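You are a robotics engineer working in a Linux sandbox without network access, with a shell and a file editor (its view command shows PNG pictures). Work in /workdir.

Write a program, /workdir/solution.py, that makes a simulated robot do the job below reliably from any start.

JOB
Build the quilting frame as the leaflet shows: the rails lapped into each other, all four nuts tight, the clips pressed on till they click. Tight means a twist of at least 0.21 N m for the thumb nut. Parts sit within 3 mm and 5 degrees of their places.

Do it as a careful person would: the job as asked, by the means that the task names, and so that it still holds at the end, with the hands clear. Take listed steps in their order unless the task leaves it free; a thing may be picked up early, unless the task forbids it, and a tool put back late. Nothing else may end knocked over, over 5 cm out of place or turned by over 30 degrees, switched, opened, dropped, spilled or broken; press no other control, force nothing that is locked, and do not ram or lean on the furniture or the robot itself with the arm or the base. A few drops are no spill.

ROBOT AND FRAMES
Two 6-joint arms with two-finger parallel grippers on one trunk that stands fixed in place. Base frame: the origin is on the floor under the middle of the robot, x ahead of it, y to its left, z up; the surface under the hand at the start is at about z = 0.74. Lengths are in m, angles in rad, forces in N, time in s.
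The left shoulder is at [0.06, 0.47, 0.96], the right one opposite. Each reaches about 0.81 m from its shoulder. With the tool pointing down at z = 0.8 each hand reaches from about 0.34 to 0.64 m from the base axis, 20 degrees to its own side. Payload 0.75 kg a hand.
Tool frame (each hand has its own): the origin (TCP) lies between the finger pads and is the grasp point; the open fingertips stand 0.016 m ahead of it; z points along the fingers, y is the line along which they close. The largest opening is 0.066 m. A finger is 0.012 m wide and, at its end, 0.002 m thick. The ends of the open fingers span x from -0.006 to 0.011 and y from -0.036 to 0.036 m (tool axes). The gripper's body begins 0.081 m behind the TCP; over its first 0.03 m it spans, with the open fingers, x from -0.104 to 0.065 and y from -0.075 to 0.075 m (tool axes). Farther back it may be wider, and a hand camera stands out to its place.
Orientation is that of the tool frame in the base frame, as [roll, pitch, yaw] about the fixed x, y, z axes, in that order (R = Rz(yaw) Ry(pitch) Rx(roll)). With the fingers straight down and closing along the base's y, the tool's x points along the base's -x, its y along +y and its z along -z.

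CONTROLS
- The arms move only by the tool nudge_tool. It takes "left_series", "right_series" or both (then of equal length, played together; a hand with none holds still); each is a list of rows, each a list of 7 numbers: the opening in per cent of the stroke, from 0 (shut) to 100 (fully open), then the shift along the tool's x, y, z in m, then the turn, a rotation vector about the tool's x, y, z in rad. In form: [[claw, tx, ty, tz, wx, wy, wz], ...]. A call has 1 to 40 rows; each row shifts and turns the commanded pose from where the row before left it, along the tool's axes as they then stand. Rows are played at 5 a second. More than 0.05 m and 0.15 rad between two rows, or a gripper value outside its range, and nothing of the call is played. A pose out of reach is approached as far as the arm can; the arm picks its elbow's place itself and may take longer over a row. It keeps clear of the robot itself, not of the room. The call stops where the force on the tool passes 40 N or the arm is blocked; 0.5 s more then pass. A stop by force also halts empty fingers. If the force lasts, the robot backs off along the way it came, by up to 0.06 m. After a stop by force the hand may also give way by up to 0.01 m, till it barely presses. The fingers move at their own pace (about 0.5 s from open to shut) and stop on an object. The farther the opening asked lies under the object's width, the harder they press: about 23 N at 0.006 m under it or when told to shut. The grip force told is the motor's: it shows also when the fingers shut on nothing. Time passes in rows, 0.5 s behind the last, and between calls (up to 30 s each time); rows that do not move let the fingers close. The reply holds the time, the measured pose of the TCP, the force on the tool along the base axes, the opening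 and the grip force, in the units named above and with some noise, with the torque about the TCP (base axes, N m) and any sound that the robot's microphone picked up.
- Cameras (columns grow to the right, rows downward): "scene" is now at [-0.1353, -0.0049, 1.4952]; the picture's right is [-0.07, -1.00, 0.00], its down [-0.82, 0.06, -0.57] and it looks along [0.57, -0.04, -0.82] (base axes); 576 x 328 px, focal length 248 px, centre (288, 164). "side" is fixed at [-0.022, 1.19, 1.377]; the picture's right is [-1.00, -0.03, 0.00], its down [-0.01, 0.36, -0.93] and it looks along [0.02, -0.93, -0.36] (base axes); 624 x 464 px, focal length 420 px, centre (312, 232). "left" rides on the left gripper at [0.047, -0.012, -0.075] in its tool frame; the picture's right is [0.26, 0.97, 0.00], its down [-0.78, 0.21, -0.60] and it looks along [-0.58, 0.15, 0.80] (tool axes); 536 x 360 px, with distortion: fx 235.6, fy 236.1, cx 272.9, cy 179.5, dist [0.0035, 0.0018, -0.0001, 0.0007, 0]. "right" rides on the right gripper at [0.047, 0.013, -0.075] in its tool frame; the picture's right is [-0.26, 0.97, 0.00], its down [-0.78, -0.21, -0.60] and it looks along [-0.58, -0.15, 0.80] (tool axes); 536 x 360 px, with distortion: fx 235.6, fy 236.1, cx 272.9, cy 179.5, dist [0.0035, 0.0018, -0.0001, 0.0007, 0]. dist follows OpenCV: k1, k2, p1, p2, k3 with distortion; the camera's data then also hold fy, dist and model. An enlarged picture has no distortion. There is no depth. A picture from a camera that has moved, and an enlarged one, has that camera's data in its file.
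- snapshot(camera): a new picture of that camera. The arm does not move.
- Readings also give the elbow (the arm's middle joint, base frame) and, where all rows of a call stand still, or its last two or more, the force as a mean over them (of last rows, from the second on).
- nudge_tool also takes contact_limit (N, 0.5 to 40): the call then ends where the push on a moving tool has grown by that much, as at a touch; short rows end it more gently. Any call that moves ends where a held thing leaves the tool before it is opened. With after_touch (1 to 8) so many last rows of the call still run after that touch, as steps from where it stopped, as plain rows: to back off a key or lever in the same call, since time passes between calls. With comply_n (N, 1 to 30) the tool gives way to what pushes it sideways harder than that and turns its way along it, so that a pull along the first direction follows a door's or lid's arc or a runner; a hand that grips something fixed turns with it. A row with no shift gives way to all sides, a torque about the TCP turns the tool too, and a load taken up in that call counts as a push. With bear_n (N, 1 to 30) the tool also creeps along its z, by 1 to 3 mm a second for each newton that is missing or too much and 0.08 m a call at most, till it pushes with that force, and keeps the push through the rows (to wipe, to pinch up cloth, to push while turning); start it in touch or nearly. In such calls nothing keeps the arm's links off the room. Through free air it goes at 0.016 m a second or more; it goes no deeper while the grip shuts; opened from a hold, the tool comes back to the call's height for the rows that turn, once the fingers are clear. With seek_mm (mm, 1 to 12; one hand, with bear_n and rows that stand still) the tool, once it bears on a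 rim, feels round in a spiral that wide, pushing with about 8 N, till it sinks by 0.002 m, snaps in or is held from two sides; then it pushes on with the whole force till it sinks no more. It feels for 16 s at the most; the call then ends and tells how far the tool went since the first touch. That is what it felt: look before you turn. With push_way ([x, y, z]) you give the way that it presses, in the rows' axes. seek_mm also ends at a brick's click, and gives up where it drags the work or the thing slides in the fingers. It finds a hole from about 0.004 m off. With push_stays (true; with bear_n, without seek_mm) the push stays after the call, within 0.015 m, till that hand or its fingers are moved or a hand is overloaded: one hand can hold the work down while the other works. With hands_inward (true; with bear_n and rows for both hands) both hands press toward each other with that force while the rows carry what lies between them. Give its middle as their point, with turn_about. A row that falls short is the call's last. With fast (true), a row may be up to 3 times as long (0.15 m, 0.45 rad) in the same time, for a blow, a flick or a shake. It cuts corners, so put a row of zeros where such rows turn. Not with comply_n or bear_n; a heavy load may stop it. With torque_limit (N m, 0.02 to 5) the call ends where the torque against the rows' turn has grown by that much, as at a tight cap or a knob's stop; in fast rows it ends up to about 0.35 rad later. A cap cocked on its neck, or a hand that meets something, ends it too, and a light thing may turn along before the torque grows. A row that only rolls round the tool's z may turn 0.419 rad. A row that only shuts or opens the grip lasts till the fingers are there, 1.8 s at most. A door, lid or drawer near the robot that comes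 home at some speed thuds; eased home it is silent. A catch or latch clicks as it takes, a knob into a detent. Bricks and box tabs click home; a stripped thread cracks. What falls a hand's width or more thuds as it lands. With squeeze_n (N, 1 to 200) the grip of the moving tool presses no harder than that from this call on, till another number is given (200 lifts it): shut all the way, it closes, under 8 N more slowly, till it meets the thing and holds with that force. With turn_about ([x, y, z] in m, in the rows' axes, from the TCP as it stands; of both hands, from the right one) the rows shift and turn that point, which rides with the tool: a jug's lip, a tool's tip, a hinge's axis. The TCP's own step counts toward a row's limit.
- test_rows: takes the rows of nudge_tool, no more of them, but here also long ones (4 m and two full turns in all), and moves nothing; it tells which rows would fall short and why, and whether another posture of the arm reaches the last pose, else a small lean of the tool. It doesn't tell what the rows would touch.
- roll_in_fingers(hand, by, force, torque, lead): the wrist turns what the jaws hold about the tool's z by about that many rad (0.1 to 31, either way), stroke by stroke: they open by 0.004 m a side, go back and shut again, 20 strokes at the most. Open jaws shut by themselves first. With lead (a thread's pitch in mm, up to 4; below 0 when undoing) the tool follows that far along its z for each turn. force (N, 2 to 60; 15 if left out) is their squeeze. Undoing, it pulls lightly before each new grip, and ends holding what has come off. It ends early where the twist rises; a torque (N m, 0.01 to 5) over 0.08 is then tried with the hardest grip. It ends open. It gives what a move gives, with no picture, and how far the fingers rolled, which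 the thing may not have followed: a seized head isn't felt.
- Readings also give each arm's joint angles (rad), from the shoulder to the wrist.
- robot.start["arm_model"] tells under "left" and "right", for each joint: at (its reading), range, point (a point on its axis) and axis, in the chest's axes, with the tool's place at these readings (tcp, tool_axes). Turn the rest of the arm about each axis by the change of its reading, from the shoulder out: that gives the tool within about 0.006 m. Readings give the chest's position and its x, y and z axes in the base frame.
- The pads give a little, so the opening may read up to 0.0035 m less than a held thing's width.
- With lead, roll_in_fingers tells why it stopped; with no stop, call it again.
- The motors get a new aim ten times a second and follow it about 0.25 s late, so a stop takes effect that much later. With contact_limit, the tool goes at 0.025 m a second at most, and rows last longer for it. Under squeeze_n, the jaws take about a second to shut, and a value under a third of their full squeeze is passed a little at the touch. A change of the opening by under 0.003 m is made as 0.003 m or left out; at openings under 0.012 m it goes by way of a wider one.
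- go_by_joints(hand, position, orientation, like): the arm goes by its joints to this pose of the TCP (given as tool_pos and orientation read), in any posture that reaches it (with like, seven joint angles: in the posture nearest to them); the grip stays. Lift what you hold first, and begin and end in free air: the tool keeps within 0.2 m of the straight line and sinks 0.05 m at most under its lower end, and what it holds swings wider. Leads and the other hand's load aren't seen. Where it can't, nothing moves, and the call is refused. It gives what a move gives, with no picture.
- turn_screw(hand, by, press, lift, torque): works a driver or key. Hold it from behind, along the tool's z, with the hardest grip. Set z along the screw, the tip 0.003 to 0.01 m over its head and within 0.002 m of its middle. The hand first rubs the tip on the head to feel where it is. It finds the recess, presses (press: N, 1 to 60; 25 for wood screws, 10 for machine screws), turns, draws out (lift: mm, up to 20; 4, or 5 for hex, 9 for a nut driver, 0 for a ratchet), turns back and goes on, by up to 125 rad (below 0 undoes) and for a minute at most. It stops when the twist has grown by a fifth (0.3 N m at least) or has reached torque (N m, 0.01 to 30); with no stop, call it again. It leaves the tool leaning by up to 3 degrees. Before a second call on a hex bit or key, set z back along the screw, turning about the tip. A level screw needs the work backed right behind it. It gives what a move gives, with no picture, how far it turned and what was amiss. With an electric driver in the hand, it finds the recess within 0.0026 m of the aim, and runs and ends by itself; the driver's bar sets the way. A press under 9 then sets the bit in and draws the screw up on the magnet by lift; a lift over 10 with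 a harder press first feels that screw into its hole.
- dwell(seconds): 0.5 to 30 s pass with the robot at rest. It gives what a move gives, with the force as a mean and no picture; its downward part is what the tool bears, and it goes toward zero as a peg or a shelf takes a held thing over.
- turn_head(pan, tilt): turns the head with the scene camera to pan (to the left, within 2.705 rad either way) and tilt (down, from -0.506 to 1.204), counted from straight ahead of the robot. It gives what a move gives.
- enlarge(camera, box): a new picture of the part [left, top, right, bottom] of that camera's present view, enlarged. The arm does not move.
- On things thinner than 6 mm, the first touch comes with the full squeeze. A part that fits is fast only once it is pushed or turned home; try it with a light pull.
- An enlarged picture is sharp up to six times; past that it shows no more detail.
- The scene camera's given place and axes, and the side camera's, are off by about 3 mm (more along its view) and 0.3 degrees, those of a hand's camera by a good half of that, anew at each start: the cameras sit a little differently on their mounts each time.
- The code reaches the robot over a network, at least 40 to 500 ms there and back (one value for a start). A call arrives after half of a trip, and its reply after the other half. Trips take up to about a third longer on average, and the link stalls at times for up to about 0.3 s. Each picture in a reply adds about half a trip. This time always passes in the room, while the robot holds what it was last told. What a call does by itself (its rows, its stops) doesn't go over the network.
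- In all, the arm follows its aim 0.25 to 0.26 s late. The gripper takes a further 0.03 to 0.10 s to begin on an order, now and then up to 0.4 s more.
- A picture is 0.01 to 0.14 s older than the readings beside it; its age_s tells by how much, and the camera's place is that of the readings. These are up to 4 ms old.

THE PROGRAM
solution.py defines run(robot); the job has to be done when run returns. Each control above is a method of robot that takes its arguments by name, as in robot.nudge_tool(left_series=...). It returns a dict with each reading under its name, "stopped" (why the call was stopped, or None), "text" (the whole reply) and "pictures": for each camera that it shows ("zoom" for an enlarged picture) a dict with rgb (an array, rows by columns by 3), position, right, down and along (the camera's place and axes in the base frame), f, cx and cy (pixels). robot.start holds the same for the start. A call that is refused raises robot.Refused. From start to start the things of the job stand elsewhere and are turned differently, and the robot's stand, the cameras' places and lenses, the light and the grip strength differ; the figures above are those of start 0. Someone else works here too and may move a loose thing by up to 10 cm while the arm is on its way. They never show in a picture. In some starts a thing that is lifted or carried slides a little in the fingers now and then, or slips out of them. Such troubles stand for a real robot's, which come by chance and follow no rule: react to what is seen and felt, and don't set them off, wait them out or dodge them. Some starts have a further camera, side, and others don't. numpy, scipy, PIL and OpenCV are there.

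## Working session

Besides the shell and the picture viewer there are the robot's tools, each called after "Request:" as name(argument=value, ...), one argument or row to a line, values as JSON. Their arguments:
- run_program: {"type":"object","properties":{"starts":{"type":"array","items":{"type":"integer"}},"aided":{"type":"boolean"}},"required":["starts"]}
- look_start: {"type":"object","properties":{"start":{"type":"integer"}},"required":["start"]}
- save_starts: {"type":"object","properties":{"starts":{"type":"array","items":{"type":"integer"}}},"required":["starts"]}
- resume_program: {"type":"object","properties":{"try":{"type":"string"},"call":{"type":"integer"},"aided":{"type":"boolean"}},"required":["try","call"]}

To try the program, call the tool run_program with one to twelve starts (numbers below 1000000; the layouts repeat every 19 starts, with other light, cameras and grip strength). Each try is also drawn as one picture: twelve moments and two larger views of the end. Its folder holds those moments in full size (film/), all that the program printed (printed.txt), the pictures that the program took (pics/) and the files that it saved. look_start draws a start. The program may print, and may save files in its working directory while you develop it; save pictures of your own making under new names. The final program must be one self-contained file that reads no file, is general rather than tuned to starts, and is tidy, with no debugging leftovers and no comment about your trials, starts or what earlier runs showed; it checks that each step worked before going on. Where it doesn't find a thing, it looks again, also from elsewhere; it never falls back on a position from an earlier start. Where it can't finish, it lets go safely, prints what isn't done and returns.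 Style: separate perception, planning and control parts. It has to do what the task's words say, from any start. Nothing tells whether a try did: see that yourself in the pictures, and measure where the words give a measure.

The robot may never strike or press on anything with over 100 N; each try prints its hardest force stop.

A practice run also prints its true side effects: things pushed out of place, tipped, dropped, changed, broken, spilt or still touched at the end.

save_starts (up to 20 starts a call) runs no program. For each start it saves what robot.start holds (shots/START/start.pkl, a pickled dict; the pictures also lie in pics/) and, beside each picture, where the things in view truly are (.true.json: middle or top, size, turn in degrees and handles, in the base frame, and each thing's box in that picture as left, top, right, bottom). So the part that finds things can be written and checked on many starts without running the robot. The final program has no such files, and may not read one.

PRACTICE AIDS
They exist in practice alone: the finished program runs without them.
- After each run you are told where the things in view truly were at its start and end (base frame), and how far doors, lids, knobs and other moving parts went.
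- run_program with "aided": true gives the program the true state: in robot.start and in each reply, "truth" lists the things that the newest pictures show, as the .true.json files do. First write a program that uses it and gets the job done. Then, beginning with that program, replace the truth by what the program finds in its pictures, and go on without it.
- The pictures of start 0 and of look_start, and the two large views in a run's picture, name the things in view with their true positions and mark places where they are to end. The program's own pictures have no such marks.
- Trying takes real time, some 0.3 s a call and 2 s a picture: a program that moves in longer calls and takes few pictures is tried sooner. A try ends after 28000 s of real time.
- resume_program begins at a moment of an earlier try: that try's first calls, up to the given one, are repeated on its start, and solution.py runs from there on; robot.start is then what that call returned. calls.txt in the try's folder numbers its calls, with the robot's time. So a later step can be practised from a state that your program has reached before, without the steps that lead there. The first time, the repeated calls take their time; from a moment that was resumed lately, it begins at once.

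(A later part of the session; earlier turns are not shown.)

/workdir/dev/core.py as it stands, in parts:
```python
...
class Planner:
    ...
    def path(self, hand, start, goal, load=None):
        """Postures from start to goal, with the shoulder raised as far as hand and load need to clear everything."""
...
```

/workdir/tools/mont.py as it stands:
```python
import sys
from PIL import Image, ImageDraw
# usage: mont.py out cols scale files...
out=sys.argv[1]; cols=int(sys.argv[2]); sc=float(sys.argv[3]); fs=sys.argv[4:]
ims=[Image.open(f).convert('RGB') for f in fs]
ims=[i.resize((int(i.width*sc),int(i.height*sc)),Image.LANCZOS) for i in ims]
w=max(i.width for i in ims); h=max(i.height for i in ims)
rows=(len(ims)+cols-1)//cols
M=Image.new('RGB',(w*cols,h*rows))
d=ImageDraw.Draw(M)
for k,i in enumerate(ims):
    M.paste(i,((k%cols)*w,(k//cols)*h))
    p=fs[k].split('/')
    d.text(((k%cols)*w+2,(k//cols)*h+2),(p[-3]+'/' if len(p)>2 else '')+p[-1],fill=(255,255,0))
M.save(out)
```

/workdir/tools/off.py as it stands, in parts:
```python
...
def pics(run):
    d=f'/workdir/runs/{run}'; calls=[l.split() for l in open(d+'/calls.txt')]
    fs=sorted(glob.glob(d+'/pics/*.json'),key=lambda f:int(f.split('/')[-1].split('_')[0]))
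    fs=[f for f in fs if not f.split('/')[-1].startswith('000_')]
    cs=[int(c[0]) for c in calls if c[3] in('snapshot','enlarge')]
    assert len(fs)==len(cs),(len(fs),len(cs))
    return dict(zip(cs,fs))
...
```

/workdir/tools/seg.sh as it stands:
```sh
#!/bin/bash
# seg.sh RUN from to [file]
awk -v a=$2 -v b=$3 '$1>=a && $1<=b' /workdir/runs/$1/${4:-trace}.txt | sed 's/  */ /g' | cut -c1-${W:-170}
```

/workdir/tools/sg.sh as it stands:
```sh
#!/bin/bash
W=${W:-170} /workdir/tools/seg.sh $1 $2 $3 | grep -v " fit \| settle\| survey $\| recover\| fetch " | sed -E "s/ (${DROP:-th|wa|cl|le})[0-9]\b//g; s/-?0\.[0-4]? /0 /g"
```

```bash
cd /workdir; ls runs/034_start318/ov | awk '$1>="0349" && $1<="0412"' | tr '\n' ' '; python3 tools/mont.py tmp/a.png 3 1 $(for n in 0349 0355 0358 0364 0371 0375; do ls runs/034_start318/ov/$n* | head -1; done); cat src/35_fit.py
```

```text
0349l.jpg 0355l.jpg 0358l.jpg 0364l.jpg 0371r.jpg 0373r.jpg 0375r.jpg 0387s.jpg 0410s.jpg 
class Evidence:
    """How much of each body's outline was looked for in pictures, and how much of it was found."""

    def __init__(self):
        self.sought, self.found = collections.Counter(), collections.Counter()

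    def add(self, other):
        self.sought.update(other.sought)
        self.found.update(other.found)

    def amount(self, body):
        """How much was found of a body with all that it bears."""
        return sum(found for part, found in self.found.items() if body in (part, part.parent))

    def share(self, body, unseen=0):
        sought = sum(sought for part, sought in self.sought.items() if body in (part, part.parent))
        return float(self.amount(body) / sought) if sought else unseen


class Outline:
    """Points on the visible outlines of some bodies, kept in the bodies' own axes."""

    def __init__(self, view, bodies, others=(), fingers=False):
        self.view, self.owners, pieces = view, [], []
        poses = {body: body.pose() for body in [*bodies, *others]}
        for body in bodies:
            eye = apply(inverse(poses[body]), view.eye)
            spacing = np.clip(7 * size(eye) / view.focal[0], 0.0012, 0.004) * (2 if body.kind.extent[0] > 0.1 else 1)
            pieces += [(*shape.outline(eye, spacing), shape.tone, len(self.owners), shape.bevel)
                       for shape in body.kind.solids + body.kind.bores]
            self.owners.append(body)
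        if fingers:
            for edges, side in zip(view.owner.on_fingers(Hand.EDGES), (-1, 1)):
                for (a, b, _), outward in zip(edges, Hand.EDGES[:, 2] * [1, side, 1]):
                    points = a + spread(1, 0.16)[:, None] * (b - a)
                    pieces.append((*rounded(view.owner.mount[:3, 3], points, 0 * points + unit(b - a), outward, 0),
                                   DARK, len(self.owners), MM))
            self.owners.append(view.owner)
        counts = [len(piece[0]) for piece in pieces]
        self.local = np.stack([np.vstack([piece[k] for piece in pieces]) for k in range(3)], 1)
        self.tones = np.repeat([np.resize(piece[3], (3, 3)) for piece in pieces], counts, 0).astype(np.float32)
        self.owner, self.bevel = (np.repeat([piece[k] for piece in pieces], counts) for k in (4, 5))
        self.keep(self.in_picture(len(bodies)))
        self.keep(self.unhidden(poses))
        self.keep(self.sum()[self.owner] >= 8)

    def keep(self, chosen):
        self.local, self.tones = self.local[chosen], self.tones[chosen]
        self.owner, self.bevel = self.owner[chosen], self.bevel[chosen]

    def sum(self, values=None):
        return np.bincount(self.owner, values, len(self.owners))

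    def weights(self):
        """What each point is worth: those along one straight edge err alike."""
        points, tangents = self.local[:, 0], self.local[:, 1]
        edge = np.cumsum(np.linalg.norm(np.cross(points - np.roll(points, 1, 0), tangents), axis=1) > 1e-6)
        return np.minimum(1, 3 / np.bincount(edge)[edge])

    def illusions(self):
        """The covariance of what only seems so in one picture: swollen outlines, and a load's misjudged distance."""
        blocks = [np.diag([0.0] * 6 + [1]) for _ in self.owners]
        for block, owner in zip(blocks, self.owners):
            if isinstance(owner, Body) and owner.parent is self.view.owner:
                block[:3, :3] = np.outer(*[0.04 * (owner.middle() - self.view.eye)] * 2)
        return block_diag(*blocks)

    def placed(self):
        poses = np.array([owner.pose() for owner in self.owners])[self.owner]
        points, tangents, normals = np.einsum("nij,nkj->kni", poses[:, :3, :3], self.local)
        return points + poses[:, :3, 3], tangents, normals

    def in_picture(self, body_count):
        points = self.placed()[0]
        pixels = self.view.project(points)
        inside = (self.view.depth(points) > 0.02) & np.all((pixels > 4) & (pixels < self.view.shape - 5), axis=1)
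        column, row = pixels[inside].astype(int).T
        inside[inside] = self.view.free()[row, column] | (self.owner[inside] == body_count)
        return inside

    def unhidden(self, poses):
        """Points that nothing covers, and that don't stand against more of the same material."""
        points, _, normals = self.placed()
        rays = points + 0.7 * MM * normals - self.view.eye
        front = 1 - 0.002 / np.linalg.norm(rays, axis=1)
        visible = np.ones(len(points), bool)
        for body, T in poses.items():
            eye, local = apply(inverse(T), self.view.eye), rays @ T[:3, :3]
            for solid in body.kind.solids:
                crossing = solid.crossing(eye, local)
                alike = np.all(self.tones == np.resize(solid.tone, (3, 3)).astype(np.float32), axis=(1, 2))
                visible &= (crossing > front) & ~(alike & (self.bevel > 0) & np.isfinite(crossing))
        return visible


class Edges:
    """What a picture shows across an outline, and how the outline would move with its bodies' twists."""

    STEP = 0.5

    def __init__(self, outline):
        self.outline, view = outline, outline.view
        points, tangents, normals = outline.placed()
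        self.pixels = view.project(points)
        slopes = np.stack([view.project(points + 1e-5 * axis) - self.pixels for axis in np.eye(3)], -1) / 1e-5
        self.along = unit(np.einsum("nij,nj->ni", slopes, tangents))
        self.across = self.along[:, ::-1] * [1, -1]
        self.across *= np.where(np.einsum("ni,nij,nj->n", self.across, slopes, normals) < 0, -1, 1)[:, None]
        gradient = np.einsum("ni,nij->nj", self.across, slopes)
        scale, self.weights = np.linalg.norm(gradient, axis=1), outline.weights()
        self.noise, swell = np.hypot(0.4, (0.1 * MM + 0.15 * outline.bevel) * scale), np.hypot(0.28, 0.22 * MM * scale)
        rows = np.zeros((len(points), len(outline.owners), 7))
        rows[np.arange(len(points)), outline.owner] = np.column_stack([gradient, np.cross(points, gradient), swell])
        self.rows = rows.reshape(len(points), -1)

    def scan(self, reach):
        """Rates every place within reach, in pixels, as the edge, and finds how far off the sharpest change lies."""
        offsets = np.arange(-int(reach / self.STEP) - 6, int(reach / self.STEP) + 7) * self.STEP
        line = self.pixels[:, None] + offsets[:, None] * self.across[:, None]
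        colours = sum(cv2.remap(self.outline.view.smooth, (line + side * self.along[:, None]).astype(np.float32), None,
                                cv2.INTER_LINEAR, borderMode=cv2.BORDER_REPLICATE) for side in (-1.3, 0, 1.3)) / 3
        logs = np.log(colours + 10)
        fall = np.einsum("nsc,nkc->nsk", logs[:, 4:-8] - logs[:, 8:-4], self.outline.tones).max(axis=2).clip(0)
        self.offsets, self.colours = offsets[6:-6], colours
        prominence = np.sqrt(fall / (ndimage.maximum_filter1d(fall, 25) + 1e-6))
        self.strength = fall ** 2 / (fall ** 2 + 0.045 ** 2) * prominence
        self.peaks = np.where(fall >= ndimage.maximum_filter1d(fall, 5), self.strength, 0)
        self.peaks[:, [0, -1]] = 0

    def nearest(self, expected, tolerance):
        """For each point the offset of the likeliest edge round the expected one, and that edge's strength."""
        rating = self.peaks * np.exp(-0.5 * ((self.offsets - expected[:, None]) / tolerance[:, None]) ** 2)
        rows, best = np.arange(len(rating)), rating.argmax(axis=1)
        window = self.colours[rows[:, None], best[:, None] + np.arange(1, 12)]
        fall = np.einsum("nsc,nc->ns", -np.diff(window, axis=1), window[:, 2] - window[:, -3]).clip(0) ** 2 + 1e-9
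        fine = fall @ (np.arange(10) - 4.5) / fall.sum(axis=1) * self.STEP
        return self.offsets[best] + fine, self.peaks[rows, best]

    def search(self, mean, covariance, random):
        """The twists that put the outline on edges best, by ever narrower rounds of guesses."""
        values, vectors = np.linalg.eigh(covariance)
        root = vectors * np.sqrt(values.clip(0))
        effect = self.rows @ root
        gains, ways = np.linalg.eigh(effect.T @ effect)
        ways = ways.T[gains > 4][-14:]
        effect, centre = (effect @ ways.T).astype(np.float32), self.rows @ mean - self.offsets[0]
        width = np.median(np.linalg.norm(effect, axis=1))
        best, rows = np.zeros(len(ways)), np.arange(len(effect))
        for scale in (1.3, 0.8, 0.5, 0.3, 0.2, 0.12, 0.07):
            if scale * width < 0.6:
                break
            blur = max(1.0, 0.25 * scale * width / self.STEP)
            soft = ndimage.gaussian_filter1d(ndimage.maximum_filter1d(self.strength, int(blur) * 2 + 1), blur)
            guesses = best + scale * random.standard_normal((400, len(ways))) * np.linspace(0, 1, 400)[:, None] ** 0.3
            places = ((guesses @ effect.T + centre) / self.STEP + 0.5).astype(int).clip(0, len(self.offsets) - 1)
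            best = guesses[np.argmax(soft[rows, places] @ self.weights - 0.5 * np.sum(guesses ** 2, axis=1))]
        return mean + root @ (ways.T @ best)

    def settle(self, twist, mean, covariance, trusted):
        """Robust least squares from a first guess; gives the normal equations and the points that agree."""
        owner = self.outline.owner
        share = self.weights * np.minimum(1, 30 / self.outline.sum(self.weights)[owner]) * trusted[owner]
        for slack in (6, 4, 3, 2, 2):
            found, strength = self.nearest(self.rows @ twist, slack * self.noise)
            misfit = (found - self.rows @ twist) / self.noise
            weight = share * strength / self.noise ** 2 / (1 + (misfit / slack) ** 2) ** 2
            information = self.rows.T @ (weight[:, None] * self.rows)
            pull = self.rows.T @ (weight * (found - self.rows @ mean))
            twist = mean + covariance @ np.linalg.solve(np.eye(len(mean)) + information @ covariance, pull)
        self.agree = (np.abs(found - self.rows @ twist) < 3 * self.noise) & (strength > 0.25)
        return information, pull


def fit_view(belief, view, bodies, others=(), fingers=False):
    """Corrects the belief by the bodies' outlines in a picture; gives the evidence for them."""
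    outline, evidence = Outline(view, bodies, others, fingers), Evidence()
    if not len(outline.owner):
        return evidence
    before, random = belief.x.copy(), np.random.default_rng(0)
    worth = np.sqrt(outline.weights())
    sought = outline.sum(worth)
    trusted = sought > 0
    for rough in (True, False):
        A = np.vstack([np.pad(owner.jacobian() - view.jacobian, [(0, 1), (0, 0)]) for owner in outline.owners])
        covariance = A @ belief.P @ A.T + outline.illusions()
        mean, edges = A @ (before - belief.x), Edges(outline)
        if rough:
            spreads = np.sqrt(np.sum(edges.rows @ covariance * edges.rows, axis=1))
            edges.scan(min(90, 3.5 * np.percentile(spreads, 90) + 4 * edges.noise.max() + 2))
            guess = edges.search(mean, covariance, random)
            edges.settle(guess, mean, covariance, trusted)
            trusted &= outline.sum(worth * edges.agree) > 0.45 * sought
        else:
            edges.scan(4 * edges.noise.max() + 3)
            guess = 0 * mean
        information, pull = edges.settle(guess, mean, covariance, trusted)
        gain = belief.P @ A.T @ np.linalg.inv(np.eye(len(mean)) + information @ covariance)
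        belief.x = before + gain @ pull
        view.locate()
    belief.P -= gain @ information @ (A @ belief.P)
    belief.P = (belief.P + belief.P.T) / 2
    for body, amount, found in zip(bodies, sought, outline.sum(worth * edges.agree)):
        if amount:
            evidence.sought[body], evidence.found[body] = amount, found
    return evidence
```

View /workdir/tmp/a.png

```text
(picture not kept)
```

```bash
cd /workdir; n=$(grep -m1 "TROUBLE" runs/034_start313/trace.txt | awk '{print $1}'); tools/sg.sh 034_start313 $((n-22)) 700 | grep -v "look_round" | head -52;  tail -12 runs/034_start313/trace.txt | cut -c1-120
```

```text
 288 479 look ba9 lo9 | long rail1 [0 0 0 0 0 -0.2]
 291 491 approach long rail1 right tilt 0 at [336.5 -33.2 768.9] up [ 0 0 57. ]
 295 501 look ba9 lo9 lo9 sh8 | long rail1 [ 0 0 -0.7 0 0 -0.1]
 297 503 look ba8 lo9 lo9 | long rail1 [ 0 0 0 0 0 0 ]
 299 505 look ba8 lo9 lo9 | long rail1 [ 0 0 0 0 0 0 ]
 306 513 look ba8 lo9 lo9 | long rail1 [ 0 0 0 0 -0.7 0.2]
 306 513 pick: in hand [0 0 0 0 -0.9 0.2]
 306 513 bring_over long rail@[ 0 -75.] 
 308 516 ! ['stopped in row 6 (right hand): the held thing left the tool; the commanded '] [0.2, 0.8, -2.5]
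 309 517 TROUBLE the long rail has left the fingers
 321 531 survey: known 21 base [365.1 -57.7 750.3] 2.7 fallen []
 321 531 == fill long rail@[ 0 -75.] rss 136
 321 531 examine long rail1 
 334 563 reconsider: True up [0 0 -1. ]
 334 563 examine: [326.2 -5.1 768. ] up [0 0 -1. ] 
 337 591 approach long rail2 left tilt 10 at [431.4 124.4 756.5] up [ 0 0 57. ]
 341 602 look ba9 lo9 sh9 sh9 | long rail2 [ 0 0 0 0 0 -0.]
 343 604 look lo9 sh9 sh9 | long rail2 [0 0 0 0 0 -0.]
 345 606 look lo9 sh9 sh9 | long rail2 [ 0 0 0 0 0 0.]
 351 613 look lo8 sh9 sh9 | long rail2 [0 0 0 -0.8 0 0.2]
 351 613 pick: in hand [ 0 0 -1.2 -0.8 0 0.2]
 351 613 set_down 
 354 620 look ba9 lo0 lo8 | long rail2 [0 0 0 0 0 0 ]
 359 628 look ba9 lo0 lo7 | long rail2 [ 0.5 0 1.8 -0.7 0 0 ]
 362 639 approach long rail2 right tilt 10 at [390.5 -7.4 775.5] up [0 0.7 57. ]
 365 648 look ba9 lo1 lo7 sh9 sh9 | long rail2 [0 0 1. 0 0 0 ]
 367 650 look ba9 lo1 lo8 sh9 sh9 | long rail2 [0 0 0 0 0 0 ]
 369 652 look ba9 lo0 lo8 sh8 sh9 | long rail2 [0 0.5 0 0 0 0 ]
 375 659 look ba9 lo1 lo7 sh8 sh9 | long rail2 [0 0 0 0 0 -0.4]
 375 659 pick: in hand [ 0 0 -0.8 0 0 -0.4]
 375 659 bring_over long rail@[ 0 -75.] 
 378 666 look ba9 lo7 | long rail2 [ 2.5 -0.5 0.5 0 0 1. ]
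 379 666 look ba9 lo7 | base0 [0 0 0 0 0 0.]
 380 666 look lo6
 380 666 put_on long rail@[ 0 -75.] 
 380 666 offsets [-2.3 1.7 54.4 -2.2 -1.3 55.1] F [0.3, 0.6, 0.7]
 382 668 look ba9 lo7 | long rail2 [ 1.5 0 0 0 -0.7 0 ]
 393 678 offsets [0 0 30.6 0 1.8 31.9] F [-7.6, -4.9, 12.6]
 395 679 look ba9 lo7 | long rail2 [ 0 0 1.3 0 1.5 0 ]
 405 688 offsets [ 0.7 0.5 28.8 0.7 0 29.4] F [0.6, 0.2, 0.7]
 406 688 look ba9 lo8 | long rail2 [ 0 0 0 0 1.3 0.1]
 406 688 offsets [ 0 0 30.9 0 -0.7 26.3] F [0.6, 0.2, 0.7]
 407 691 offsets [ 0 0.5 10 0 0.6 10.3] F [-0.3, 0.1, 0.9]
 411 696 look ba9 lo3 lo8 sh9 sh8 | base0 [ 0 0 0 0 0 -0.1]
 414 696 find_among: True [0.93] 
 414 696 inspect: True [ 0.8 0.7 -0.2] 
 414 696 == fill long rail@[ 0 75.] rss 141
 414 696 TROUBLE no long rail can be brought to its place
 426 713 survey: known 21 base [366.1 -58. 750.2] 3.2 fallen []
 426 713 == fill long rail@[ 0 75.] rss 154
 426 713 examine long rail1 
 439 745 reconsider: True up [ 0 -1. 0.2]
 686 1105    fit scene cl9 cl9 cl9 cl9 th9 th9 th9 th9 wa9 wa9 wa9 wa9 
 686 1105    fit scene ba9 lo9 sh9 sh9 le9 le9 le9 le9 th9 wa9 
 686 1105    fit scene sh9 sh9 
 686 1105    fit scene th9 th9 th9 th9 
 686 1105    fit scene ba9 lo9 sh9 le9 le9 
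 686 1105    fit scene lo0 sh9 sh9 [-0.  0. -0. -0.  0. -0.]
 686 1105   survey: known 21 base [365.2 -56.7 750.3] 3.7 fallen []
 687 1105  look ba6 lo8 sh0 sh2 le5 le9 le9 le9 | long rail1 [ 0. -0.  0.  0. -0. -0.]
 687 1105  set_down   
 687 1105   TROUBLE the long rail can't be put down as it is held
 688 1109 ! ['heard: thud, thud'] [-1.5, -0.3, 1.1]
 691 1114 END cpu 182 rss 214
```

```bash
cd /workdir; sed -n '/^class Body/,$p' src/30_belief.py
```

```text
class Body:
    """A part, placed in the room, on another body or in a hand.

    One that was found anew, or doesn't show as expected, is doubtful till it has been seen from several sides.
    """

    def __init__(self, belief, kind):
        self.belief, self.kind, self.index = belief, kind, belief.add(np.zeros(6))
        self.parent, self.anchor, self.known = None, pose(), False
        self.doubtful = False

    def put(self, T, sigmas, parent=None):
        self.parent, self.known = parent, True
        self.anchor = inverse(self.frame()) @ T @ pose(self.kind.middle)
        self.belief.reset(self.index, sigmas)

    def lose(self):
        """Notes that it isn't known where it is; it keeps its last pose in the room."""
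        self.put(self.pose(), np.zeros(6))
        self.known = False

    def loosen(self, sigmas):
        self.belief.loosen(self.index, sigmas)

    def slide(self, T):
        """Notes that it was slid along the table to about this pose."""
        self.anchor = moved(T @ pose(self.kind.middle), -self.belief.x[self.index])
        self.loosen(self.freedom())

    def freedom(self):
        """How it may move unnoticed: the base along the table, a part in every way."""
        turn = 4 * min(1, 0.08 / self.kind.extent[0])
        if self.kind is BASE:
            return doubt([3, 3, 0], [0, 0, turn])
        return doubt(2.5 if self.parent else [3, 3, 1], turn)

    def covers(self, eye, point):
        """Whether it lies in the line of sight to a point, in front or behind."""
        eye, point = apply(inverse(self.pose()), [eye, point])
        return np.isfinite(self.kind.hull.crossing(eye, (point - eye)[None])[0])

    def frame(self):
        return self.parent.pose() if self.parent else pose()

    def local(self):
        return moved(self.anchor, self.belief.x[self.index]) @ pose(-self.kind.middle)

    def pose(self):
        return self.frame() @ self.local()

    def middle(self):
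        return apply(self.pose(), self.kind.middle)

    def jacobian(self):
        J = self.parent.jacobian() if self.parent else np.zeros((6, Belief.CAPACITY))
        J[:, self.index] += twists(self.middle(), self.frame()[:3, :3])
        return J


class Fixture:
    """Something that stays where it is."""

    def __init__(self, kind, T):
        self.kind, self.place = kind, T

    def pose(self):
        return self.place


class Hand:
    """Where a hand and its camera truly are, given what the motors read."""

    PLAY = np.array([1.2, 1.2, 1.2, 2.0, 2.0, 2.0]) * 1e-3
    ERRORS = np.concatenate([[12, 10, 12, 35, 30, 25],      # the joints' zeros
                             [3, 5, 5, 4, 4, 2],            # their gains
                             [2] * 12,                      # lean of their axes
                             [8, 8],                        # sag of shoulder and elbow
                             [2.5, 2.5, 2.5]]) * 1e-3       # the shoulder's place
    # A finger, in mm from its pad: convex pieces that hide things, and clean edges with their outward side.
    FINGER = [np.array(piece) * MM for piece in (
        [(-2, 0, 16), (7.5, 0, 16), (7.5, 3.6, 16), (-28, 7, -55), (24, 6, -45), (19, 27, -40), (-10, 40, -60)],
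        [(23, 7, -42), (21, 32, -38), (28, 9, -50), (27, 36, -48), (20, 48, -50), (27, 8, -66), (27, 40, -66),
         (-28, 7, -55), (-20, 8, -75), (0, 60, -70)])]
    EDGES = np.array([[(-1.5, 0, 16), (7.1, 0, 16.2), (0, -1, 1)],
                      [(-2.6, 0.1, 14), (-12.8, 2.9, -14), (-1, -1, 0)],
                      [(7.6, 4.4, 14), (12.6, 14.3, -10), (1, 0, 1)]]) * MM

    HOUSING = [Block((-20, 22), (-75, 75), (-108, -81), DARK), Block((22, 64), (-20, 20), (-98, -70), DARK),
               Block((-104, -35), (-23, 23), (-135, -88), DARK), Block((-38, 38), (-38, 38), (-220, -115), DARK)]

    def __init__(self, belief, name, start):
        self.belief, self.name = belief, name
        self.kinematics = Kinematics(start["arm_model"][name], np.array(start["chest position"]))
        self.index = belief.add(np.concatenate([self.PLAY, self.ERRORS]))
        self.mount_index = belief.add(doubt(2, 0.25))
        side = 1 if name == "left" else -1
        right, along = np.array([0.2565 * side, 0.9666, 0]), np.array([-0.5773, 0.1532 * side, 0.802])
        self.mount = pose((0.0471, -0.0125 * side, -0.0755), nearest_axes([right, np.cross(along, right), along]))
        tool = camera_pose(start["pictures"][name]) @ inverse(self.mount)
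        self.bias = difference(tool, self.reading(start))
        self.q = self.seen_q = self.kinematics.solve(tool)
        self.width = start[name + "_grip_width"]

    def reading(self, reply):
        axes = Rotation.from_euler("xyz", reply[self.name + "_orientation"]).as_matrix()
        return pose(reply[self.name + "_tool_pos"], axes)

    def read(self, reply):
        self.q = self.kinematics.solve(moved(self.reading(reply), self.bias))
        self.width = reply[self.name + "_grip_width"]

    def read_picture(self, picture):
        """Takes the posture from a picture; the more the arm has moved, the less is known of its joints' play."""
        self.q = self.kinematics.solve(camera_pose(picture) @ inverse(self.mount))
        self.belief.reset(self.index[:6], self.PLAY, np.exp(-size(self.q - self.seen_q) / 0.8))
        self.seen_q = self.q

    def error_twists(self, q):
        tool, points, links = self.kinematics.chain(q)
        turns = np.array([twists(point, axes)[:, 3:] for point, axes in zip(points, links)])
        joints = np.arange(6)
        own = turns[joints, :, [2, 1, 1, 2, 1, 2]].T
        levers = np.linalg.norm((points[4] - points[1:3])[:, :2], axis=1)
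        return tool, np.hstack([own, own, own * (q - [0, 0.3, 1.5, 0, 1, 0]), turns[:, :, 0].T,
                                turns[joints, :, [1, 2, 2, 1, 2, 1]].T, own[:, 1:3] * levers, np.eye(6)[:, :3]])

    def pose(self, q=None):
        tool, errors = self.error_twists(self.q if q is None else q)
        step = errors @ self.belief.x[self.index]
        return moved(tool, np.concatenate([step[:3] + np.cross(step[3:], tool[:3, 3]), step[3:]]))

    def posture(self, T):
        """The motor angles at which the hand truly has a pose."""
        aim = T
        for _ in range(3):
            q = self.kinematics.solve(aim)
            aim = moved(T, difference(self.kinematics.forward(q), self.pose(q)))
        return self.kinematics.solve(aim)

    def jacobian(self):
        J = np.zeros((6, Belief.CAPACITY))
        J[:, self.index] = self.error_twists(self.q)[1]
        return J

    def camera(self):
        tool, J = self.pose(), self.jacobian()
        T = tool @ moved(self.mount, self.belief.x[self.mount_index])
        J[:, self.mount_index] = twists(T[:3, 3], tool[:3, :3])
        return T, J

    def on_fingers(self, points):
        return on_fingers(points, self.width)

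    def pieces(self, whole):
        """The corners of the convex pieces of the fingers, or of the whole arm."""
        pieces = [corners for piece in self.FINGER for corners in self.on_fingers(piece)]
        pieces += [box_corners(block.low, block.high) for block in self.HOUSING if whole]
        tool, joints = self.pose(), self.kinematics.chain(self.q)[1]
        links = [np.vstack([box_corners(end - 0.04, end + 0.04) for end in joints[k:k + 2]]) for k in (1, 2) if whole]
        return [apply(tool, corners) for corners in pieces] + links


def on_fingers(points, opening):
    return [(points + Y * opening / 2) * [1, side, 1] for side in (-1, 1)]


class Head:
    """Where the scene camera truly is."""

    name = "scene"

    def __init__(self, belief):
        self.belief, self.index, self.given = belief, belief.add(doubt([3, 3, 7], 0.35)), pose()

    def read_picture(self, picture):
        self.given = camera_pose(picture)

    def camera(self):
        T = self.given @ moved(pose(), self.belief.x[self.index])
        J = np.zeros((6, Belief.CAPACITY))
        J[:, self.index] = twists(T[:3, 3], T[:3, :3])
        return T, J


class Standpoint:
    """Where a camera was."""

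    def __init__(self, T):
        self.place = T

    def camera(self):
        return self.place, np.zeros((6, Belief.CAPACITY))


def nearest_axes(rows):
    return Rotation.from_matrix(np.array(rows, float).T).as_matrix()


def camera_pose(picture):
    return pose(picture["position"], nearest_axes([picture["right"], picture["down"], picture["along"]]))


class View:
    """A picture with its lens."""

    def __init__(self, picture, owner, hands=()):
        self.owner, self.hands, self.rgb = owner, hands, np.asarray(picture["rgb"])
        self.smooth = cv2.GaussianBlur(self.rgb.astype(np.float32), (0, 0), 0.8)
        self.shape = np.array(self.rgb.shape[1::-1])
        self.focal = np.array([picture["f"], picture.get("fy", picture["f"])])
        self.centre = np.array([picture["cx"], picture["cy"]]) - 0.5
        self.dist, self.mask = picture.get("dist", np.zeros(5)), np.ones(self.rgb.shape[:2], bool)
        self.locate()

    def kept(self):
        """Makes the picture fit for use after the arms have moved on."""
        self.locate()
        self.mask, self.owner, self.hands = self.free(), Standpoint(self.pose), ()
        return self

    def locate(self):
        self.pose, self.jacobian = self.owner.camera()
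        self.eye = self.pose[:3, 3]

    def depth(self, points):
        return (points - self.eye) @ self.pose[:3, 2]

    def project(self, points):
        local = (points - self.eye) @ self.pose[:3, :3]
        x, y = np.moveaxis(local[..., :2] / np.maximum(local[..., 2:], 0.003), -1, 0)
        k1, k2, p1, p2, _ = self.dist
        r2 = np.minimum(x * x + y * y, 3)
        scale = 1 + k1 * r2 + k2 * r2 * r2 + 2 * p1 * y + 2 * p2 * x
        return np.stack([x * scale + p2 * r2, y * scale + p1 * r2], -1) * self.focal + self.centre

    def free(self):
        """A mask of the pixels that the robot doesn't hide."""
        mask = self.mask.astype(np.uint8)
        for hand in self.hands:
            for corners in hand.pieces(hand is not self.owner):
                if hand is not self.owner and self.depth(corners).min() < 0.05:
                    continue
                hull = cv2.convexHull(np.clip(self.project(corners), -2e4, 2e4).astype(np.int32))
                cv2.fillConvexPoly(mask, hull, 0)
                border = 2 + 0.002 * self.focal[0] / max(0.09, self.depth(corners).min())
                cv2.polylines(mask, [hull], True, 0, int(border))
        return mask > 0
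```

```bash
cd /workdir; tools/sg.sh 034_start313 439 560 | grep -v "look_round" | head -32 | cut -c1-130; python3 - <<'E'
import sys; sys.path.insert(0,'/workdir/tools')
from off import *
import os
P=pics('034_start313'); ks=[k for k in P if 322<=k<=334 and 'zoom' in P[k]][:2]+[k for k in P if 427<=k<=439 and 'zoom' in P[k]][:1]
ov=[sorted(glob.glob(f'runs/034_start313/ov/{n:04d}*'))[0] for n in (306,359)]+[sorted(glob.glob('runs/034_start313/ov/0687*'))[0]]
os.system('python3 tools/mont.py tmp/a.png 3 0.9 '+' '.join([P[k][:-4]+'png' for k in ks]+ov))
E
```

```text
 439 745 reconsider: True up [ 0 -1. 0.2]
 439 745 examine: [317.7 11.6 763.8] up [ 0 -1. 0.2] 
 442 786 approach long rail1 left tilt -165 at [317.7 11.6 763.8] up [-40.6 -37.7 13.2]
 446 797 look ba7 lo1 lo9 | long rail1 [ 0 0 0 0 0 -0.]
 446 797 TROUBLE the long rail isn't seen where it should be
 457 811 survey: known 21 base [366.1 -58.1 750.2] 3.2 fallen []
 457 811 == fill long rail@[ 0 75.] rss 136
 457 811 examine long rail1 
 470 844 reconsider: True up [0 0 1. ]
 470 844 examine: [322.1 2.8 765.9] up [0 0 1. ] 
 470 844 approach long rail1 right tilt 20 at [322.1 2.8 765.9] up [ 7.7 -1.2 56.5]
 473 873 look ba8 lo6 sh8 | long rail1 [-2.4 -2.7 1.5 -3.4 0.7 -3.8]
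 473 873 TROUBLE the long rail doesn't lie as it seemed to
 484 886 survey: known 21 base [366. -58.1 750.2] 3.2 fallen []
 484 886 == fill long rail@[ 0 75.] rss 145
 484 886 examine long rail1 
 497 918 reconsider: True up [0 0 1.]
 497 918 examine: [331. -23.6 778.3] up [0 0 1.] 
 500 946 approach long rail1 left tilt 10 at [331. -23.6 778.3] up [-3.2 0 56.9]
 504 957 look ba9 lo9 lo9 | long rail1 [ 2.4 3.1 -1.8 0 0 0.8]
 506 959 look ba8 lo9 lo9 | long rail1 [ 0.6 -0.7 -0.8 0 0 0.1]
 508 961 look ba9 lo9 lo9 | long rail1 [ 0.7 -1. -1. 0 0 0.1]
 517 973 look ba7 lo6 lo2 | long rail1 [ 6.7 -1.4 0 -1.2 -3.8 4.3]
 517 973 pick: in hand [ 6.7 -1.4 -0.6 -1.2 -3.8 4.3]
 517 973 bring_over long rail@[ 0 75.] 
 520 978 look ba9 lo6 lo2 sh9 sh9 | long rail1 [ 0.7 -2.1 -1.9 -5.7 1.5 0.3]
 521 978 look ba9 lo5 lo9 sh9 sh9 | base0 [0 0 0 0 0 0.]
 522 978 look ba8 lo4 sh9 sh9
 522 978 put_on long rail@[ 0 75.] 
 522 978 offsets [-10 -20.8 59.9 -10 -5. 65.7] F [-0.4, -4.4, 2.7]
 524 980 look ba7 lo5 lo9 sh8 | long rail1 [ 1.7 -4.2 0 -2.1 -1.4 0.8]
 539 996 offsets [ -7.9 -13.7 29.9 -8.2 -2. 28.4] F [-0.2, -3.0, 1.6]
```

View /workdir/tmp/a.png

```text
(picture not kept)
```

```bash
cd /workdir; n=$(grep -m1 "TROUBLE" runs/034_start316/trace.txt | awk '{print $1}'); m=$(grep "approach short" runs/034_start316/trace.txt | awk -v n=$n '$1<n{a=$1} END{print a}');  W=125 tools/sg.sh 034_start316 $m $((n+14)) | awk '!(/offsets/ && $1==p){print} /offsets/{p=$1}' | head -62
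```

```text
 342 661 approach short rail3 right tilt 28 at [411.4 11.4 845.8] up [0 0 57. ]
 346 674 look ba9 lo9 sh9 sh9 | short rail3 [0 0 0 0.5 0 0 ]
 348 677 look ba9 lo9 sh9 sh9 | short rail3 [ 0 0 0 0 0 0 ]
 350 680 look ba9 lo9 sh9 | short rail3 [ 0 0 0 0 0 0 ]
 358 692 look ba9 lo9 sh7 sh9 | short rail3 [ 0 -1.8 -0.8 0 0 -0.7]
 358 692 pick: in hand [ 1. -1.8 -0.6 0 0 -0.7]
 358 692 bring_over short rail@[110 0.] 
 361 699 look ba9 lo9 sh8 | short rail3 [ 0 0 -1.4 0 0 0.4]
 362 699 look ba9 lo9 sh9 | base0 [0 0 0 0 0 -0.]
 363 699 look sh9
 363 699 put_on short rail@[110 0.] 
 363 699 offsets [-4.2 -1.3 45. -4.3 0.5 45.7] F [-1.0, -1.1, 0.4]
 365 702 look ba9 lo9 sh8 | short rail3 [ 0.6 0 0 0 0 0 ]
 372 711 offsets [ 1.6 1. 26.9 1.7 0 25.6] F [-5.1, -2.8, 12.2]
 374 713 look ba9 lo9 sh8 | short rail3 [0 0 -0.5 0 0 0.3]
 381 722 offsets [ 0.8 0.7 27.2 0.8 0.6 25.6] F [-4.5, -5.3, 12.7]
 383 723 look ba9 lo9 sh9 | short rail3 [0 0 0 0 0 0.2]
 393 736 offsets [ 0.8 1.1 27.3 0.8 0.5 25.4] F [-4.6, -2.4, 10.9]
 393 736 wiggle short rail@[110 0.] 0.02 0.006 
 395 744 look ba8 lo9 lo9 sh4 | base0 [ 0.5 0 0 0 0 0.2]
 395 744 offsets [ 1.1 0.6 26.2 1. 2.8 25. ] F [-5.1, -3.9, 7.5]
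 397 746 look ba9 lo9 sh9 | short rail3 [-0.5 0 -0.9 0 -0.5 0.3]
 408 761 offsets [-1.2 1.3 26.1 -1.2 1. 25.4] F [-7.7, -3.0, 11.5]
 408 761 wiggle short rail@[110 0.] 0.02 0.007 
 410 769 look ba9 lo9 lo9 sh3 | base0 [ 4.9 0 0 0 0 1.8]
 410 769 offsets [-2. -6.4 26. -2.4 0.5 24.6] F [-3.7, -4.1, 6.0]
 412 772 look ba9 lo9 sh9 | short rail3 [-1.3 0 -0.7 0 -0.5 0 ]
 419 781 offsets [0 1. 27. 0 0.9 24.9] F [-10.3, -5.7, 12.1]
 419 781 wiggle short rail@[110 0.] 0.02 0.008 
 421 789 look ba8 lo9 lo9 sh4 | base0 [ 8.8 -1.9 0 0 0 3. ]
 421 789 offsets [ -9.8 -2.5 24.1 -10.6 4.8 21.8] F [-2.7, -2.1, 2.1]
 423 792 look ba9 lo9 sh9 | short rail3 [-1.4 0 -0.7 0 1.8 -0.1]
 432 804 offsets [0 -0.6 26. 0 -1.1 25.7] F [-10.0, -6.3, 12.2]
 432 804 wiggle short rail@[110 0.] 0.02 0.008 
 434 812 look ba9 lo8 lo9 sh3 | base0 [ 6.9 1.6 0 0 0 2.1]
 434 812 offsets [-6.8 -9.3 25.8 -8. -1.7 24.9] F [-8.9, -6.3, 10.5]
 436 814 look ba9 lo9 sh9 | short rail3 [-0.7 0 0 0 -1. -0.1]
 447 828 offsets [0 1.5 27.1 0 1.8 25.3] F [-8.4, -2.4, 9.5]
 447 828 wiggle short rail@[110 0.] 0.02 0.008 
 449 836 look ba8 lo8 lo9 sh2 | base0 [ 9.4 4. 0 0 0 2.7]
 449 836 offsets [ -5.7 -15.4 24.3 -7.7 -5.7 22.6] F [-3.0, -2.1, 0.0]
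 451 839 look ba9 lo8 sh9 | short rail3 [-0.9 0 -0.8 0.5 1.4 0.2]
 462 853 offsets [ 0.7 1.7 26.7 0.9 1.3 25.3] F [-2.7, -1.5, 8.7]
 462 853 wiggle short rail@[110 0.] 0.02 0.008 
 464 861 look ba9 lo9 lo9 sh1 | base0 [ 7.8 0 0 0 0 2.2]
 464 861 offsets [ -9.8 -2. 22.6 -11.3 3.4 21.6] F [-2.8, -3.3, 2.8]
 465 861 look ba9 lo9 sh8 | short rail3 [-1.1 0 -0.5 -0.7 2. -0.2]
 465 861 offsets [ -9.6 0 21.1 -10.6 3.3 25.3] F [-2.8, -3.3, 2.8]
 465 861 TROUBLE the short rail doesn't go on
 477 880 survey: known 21 base [432.7 -39.5 750 ] -73.4 fallen []
 478 880 look ba6 lo7 lo9 sh7 | short rail3 [ 0.5 0 0 0 0 0 ]
 478 880 set_down 
```

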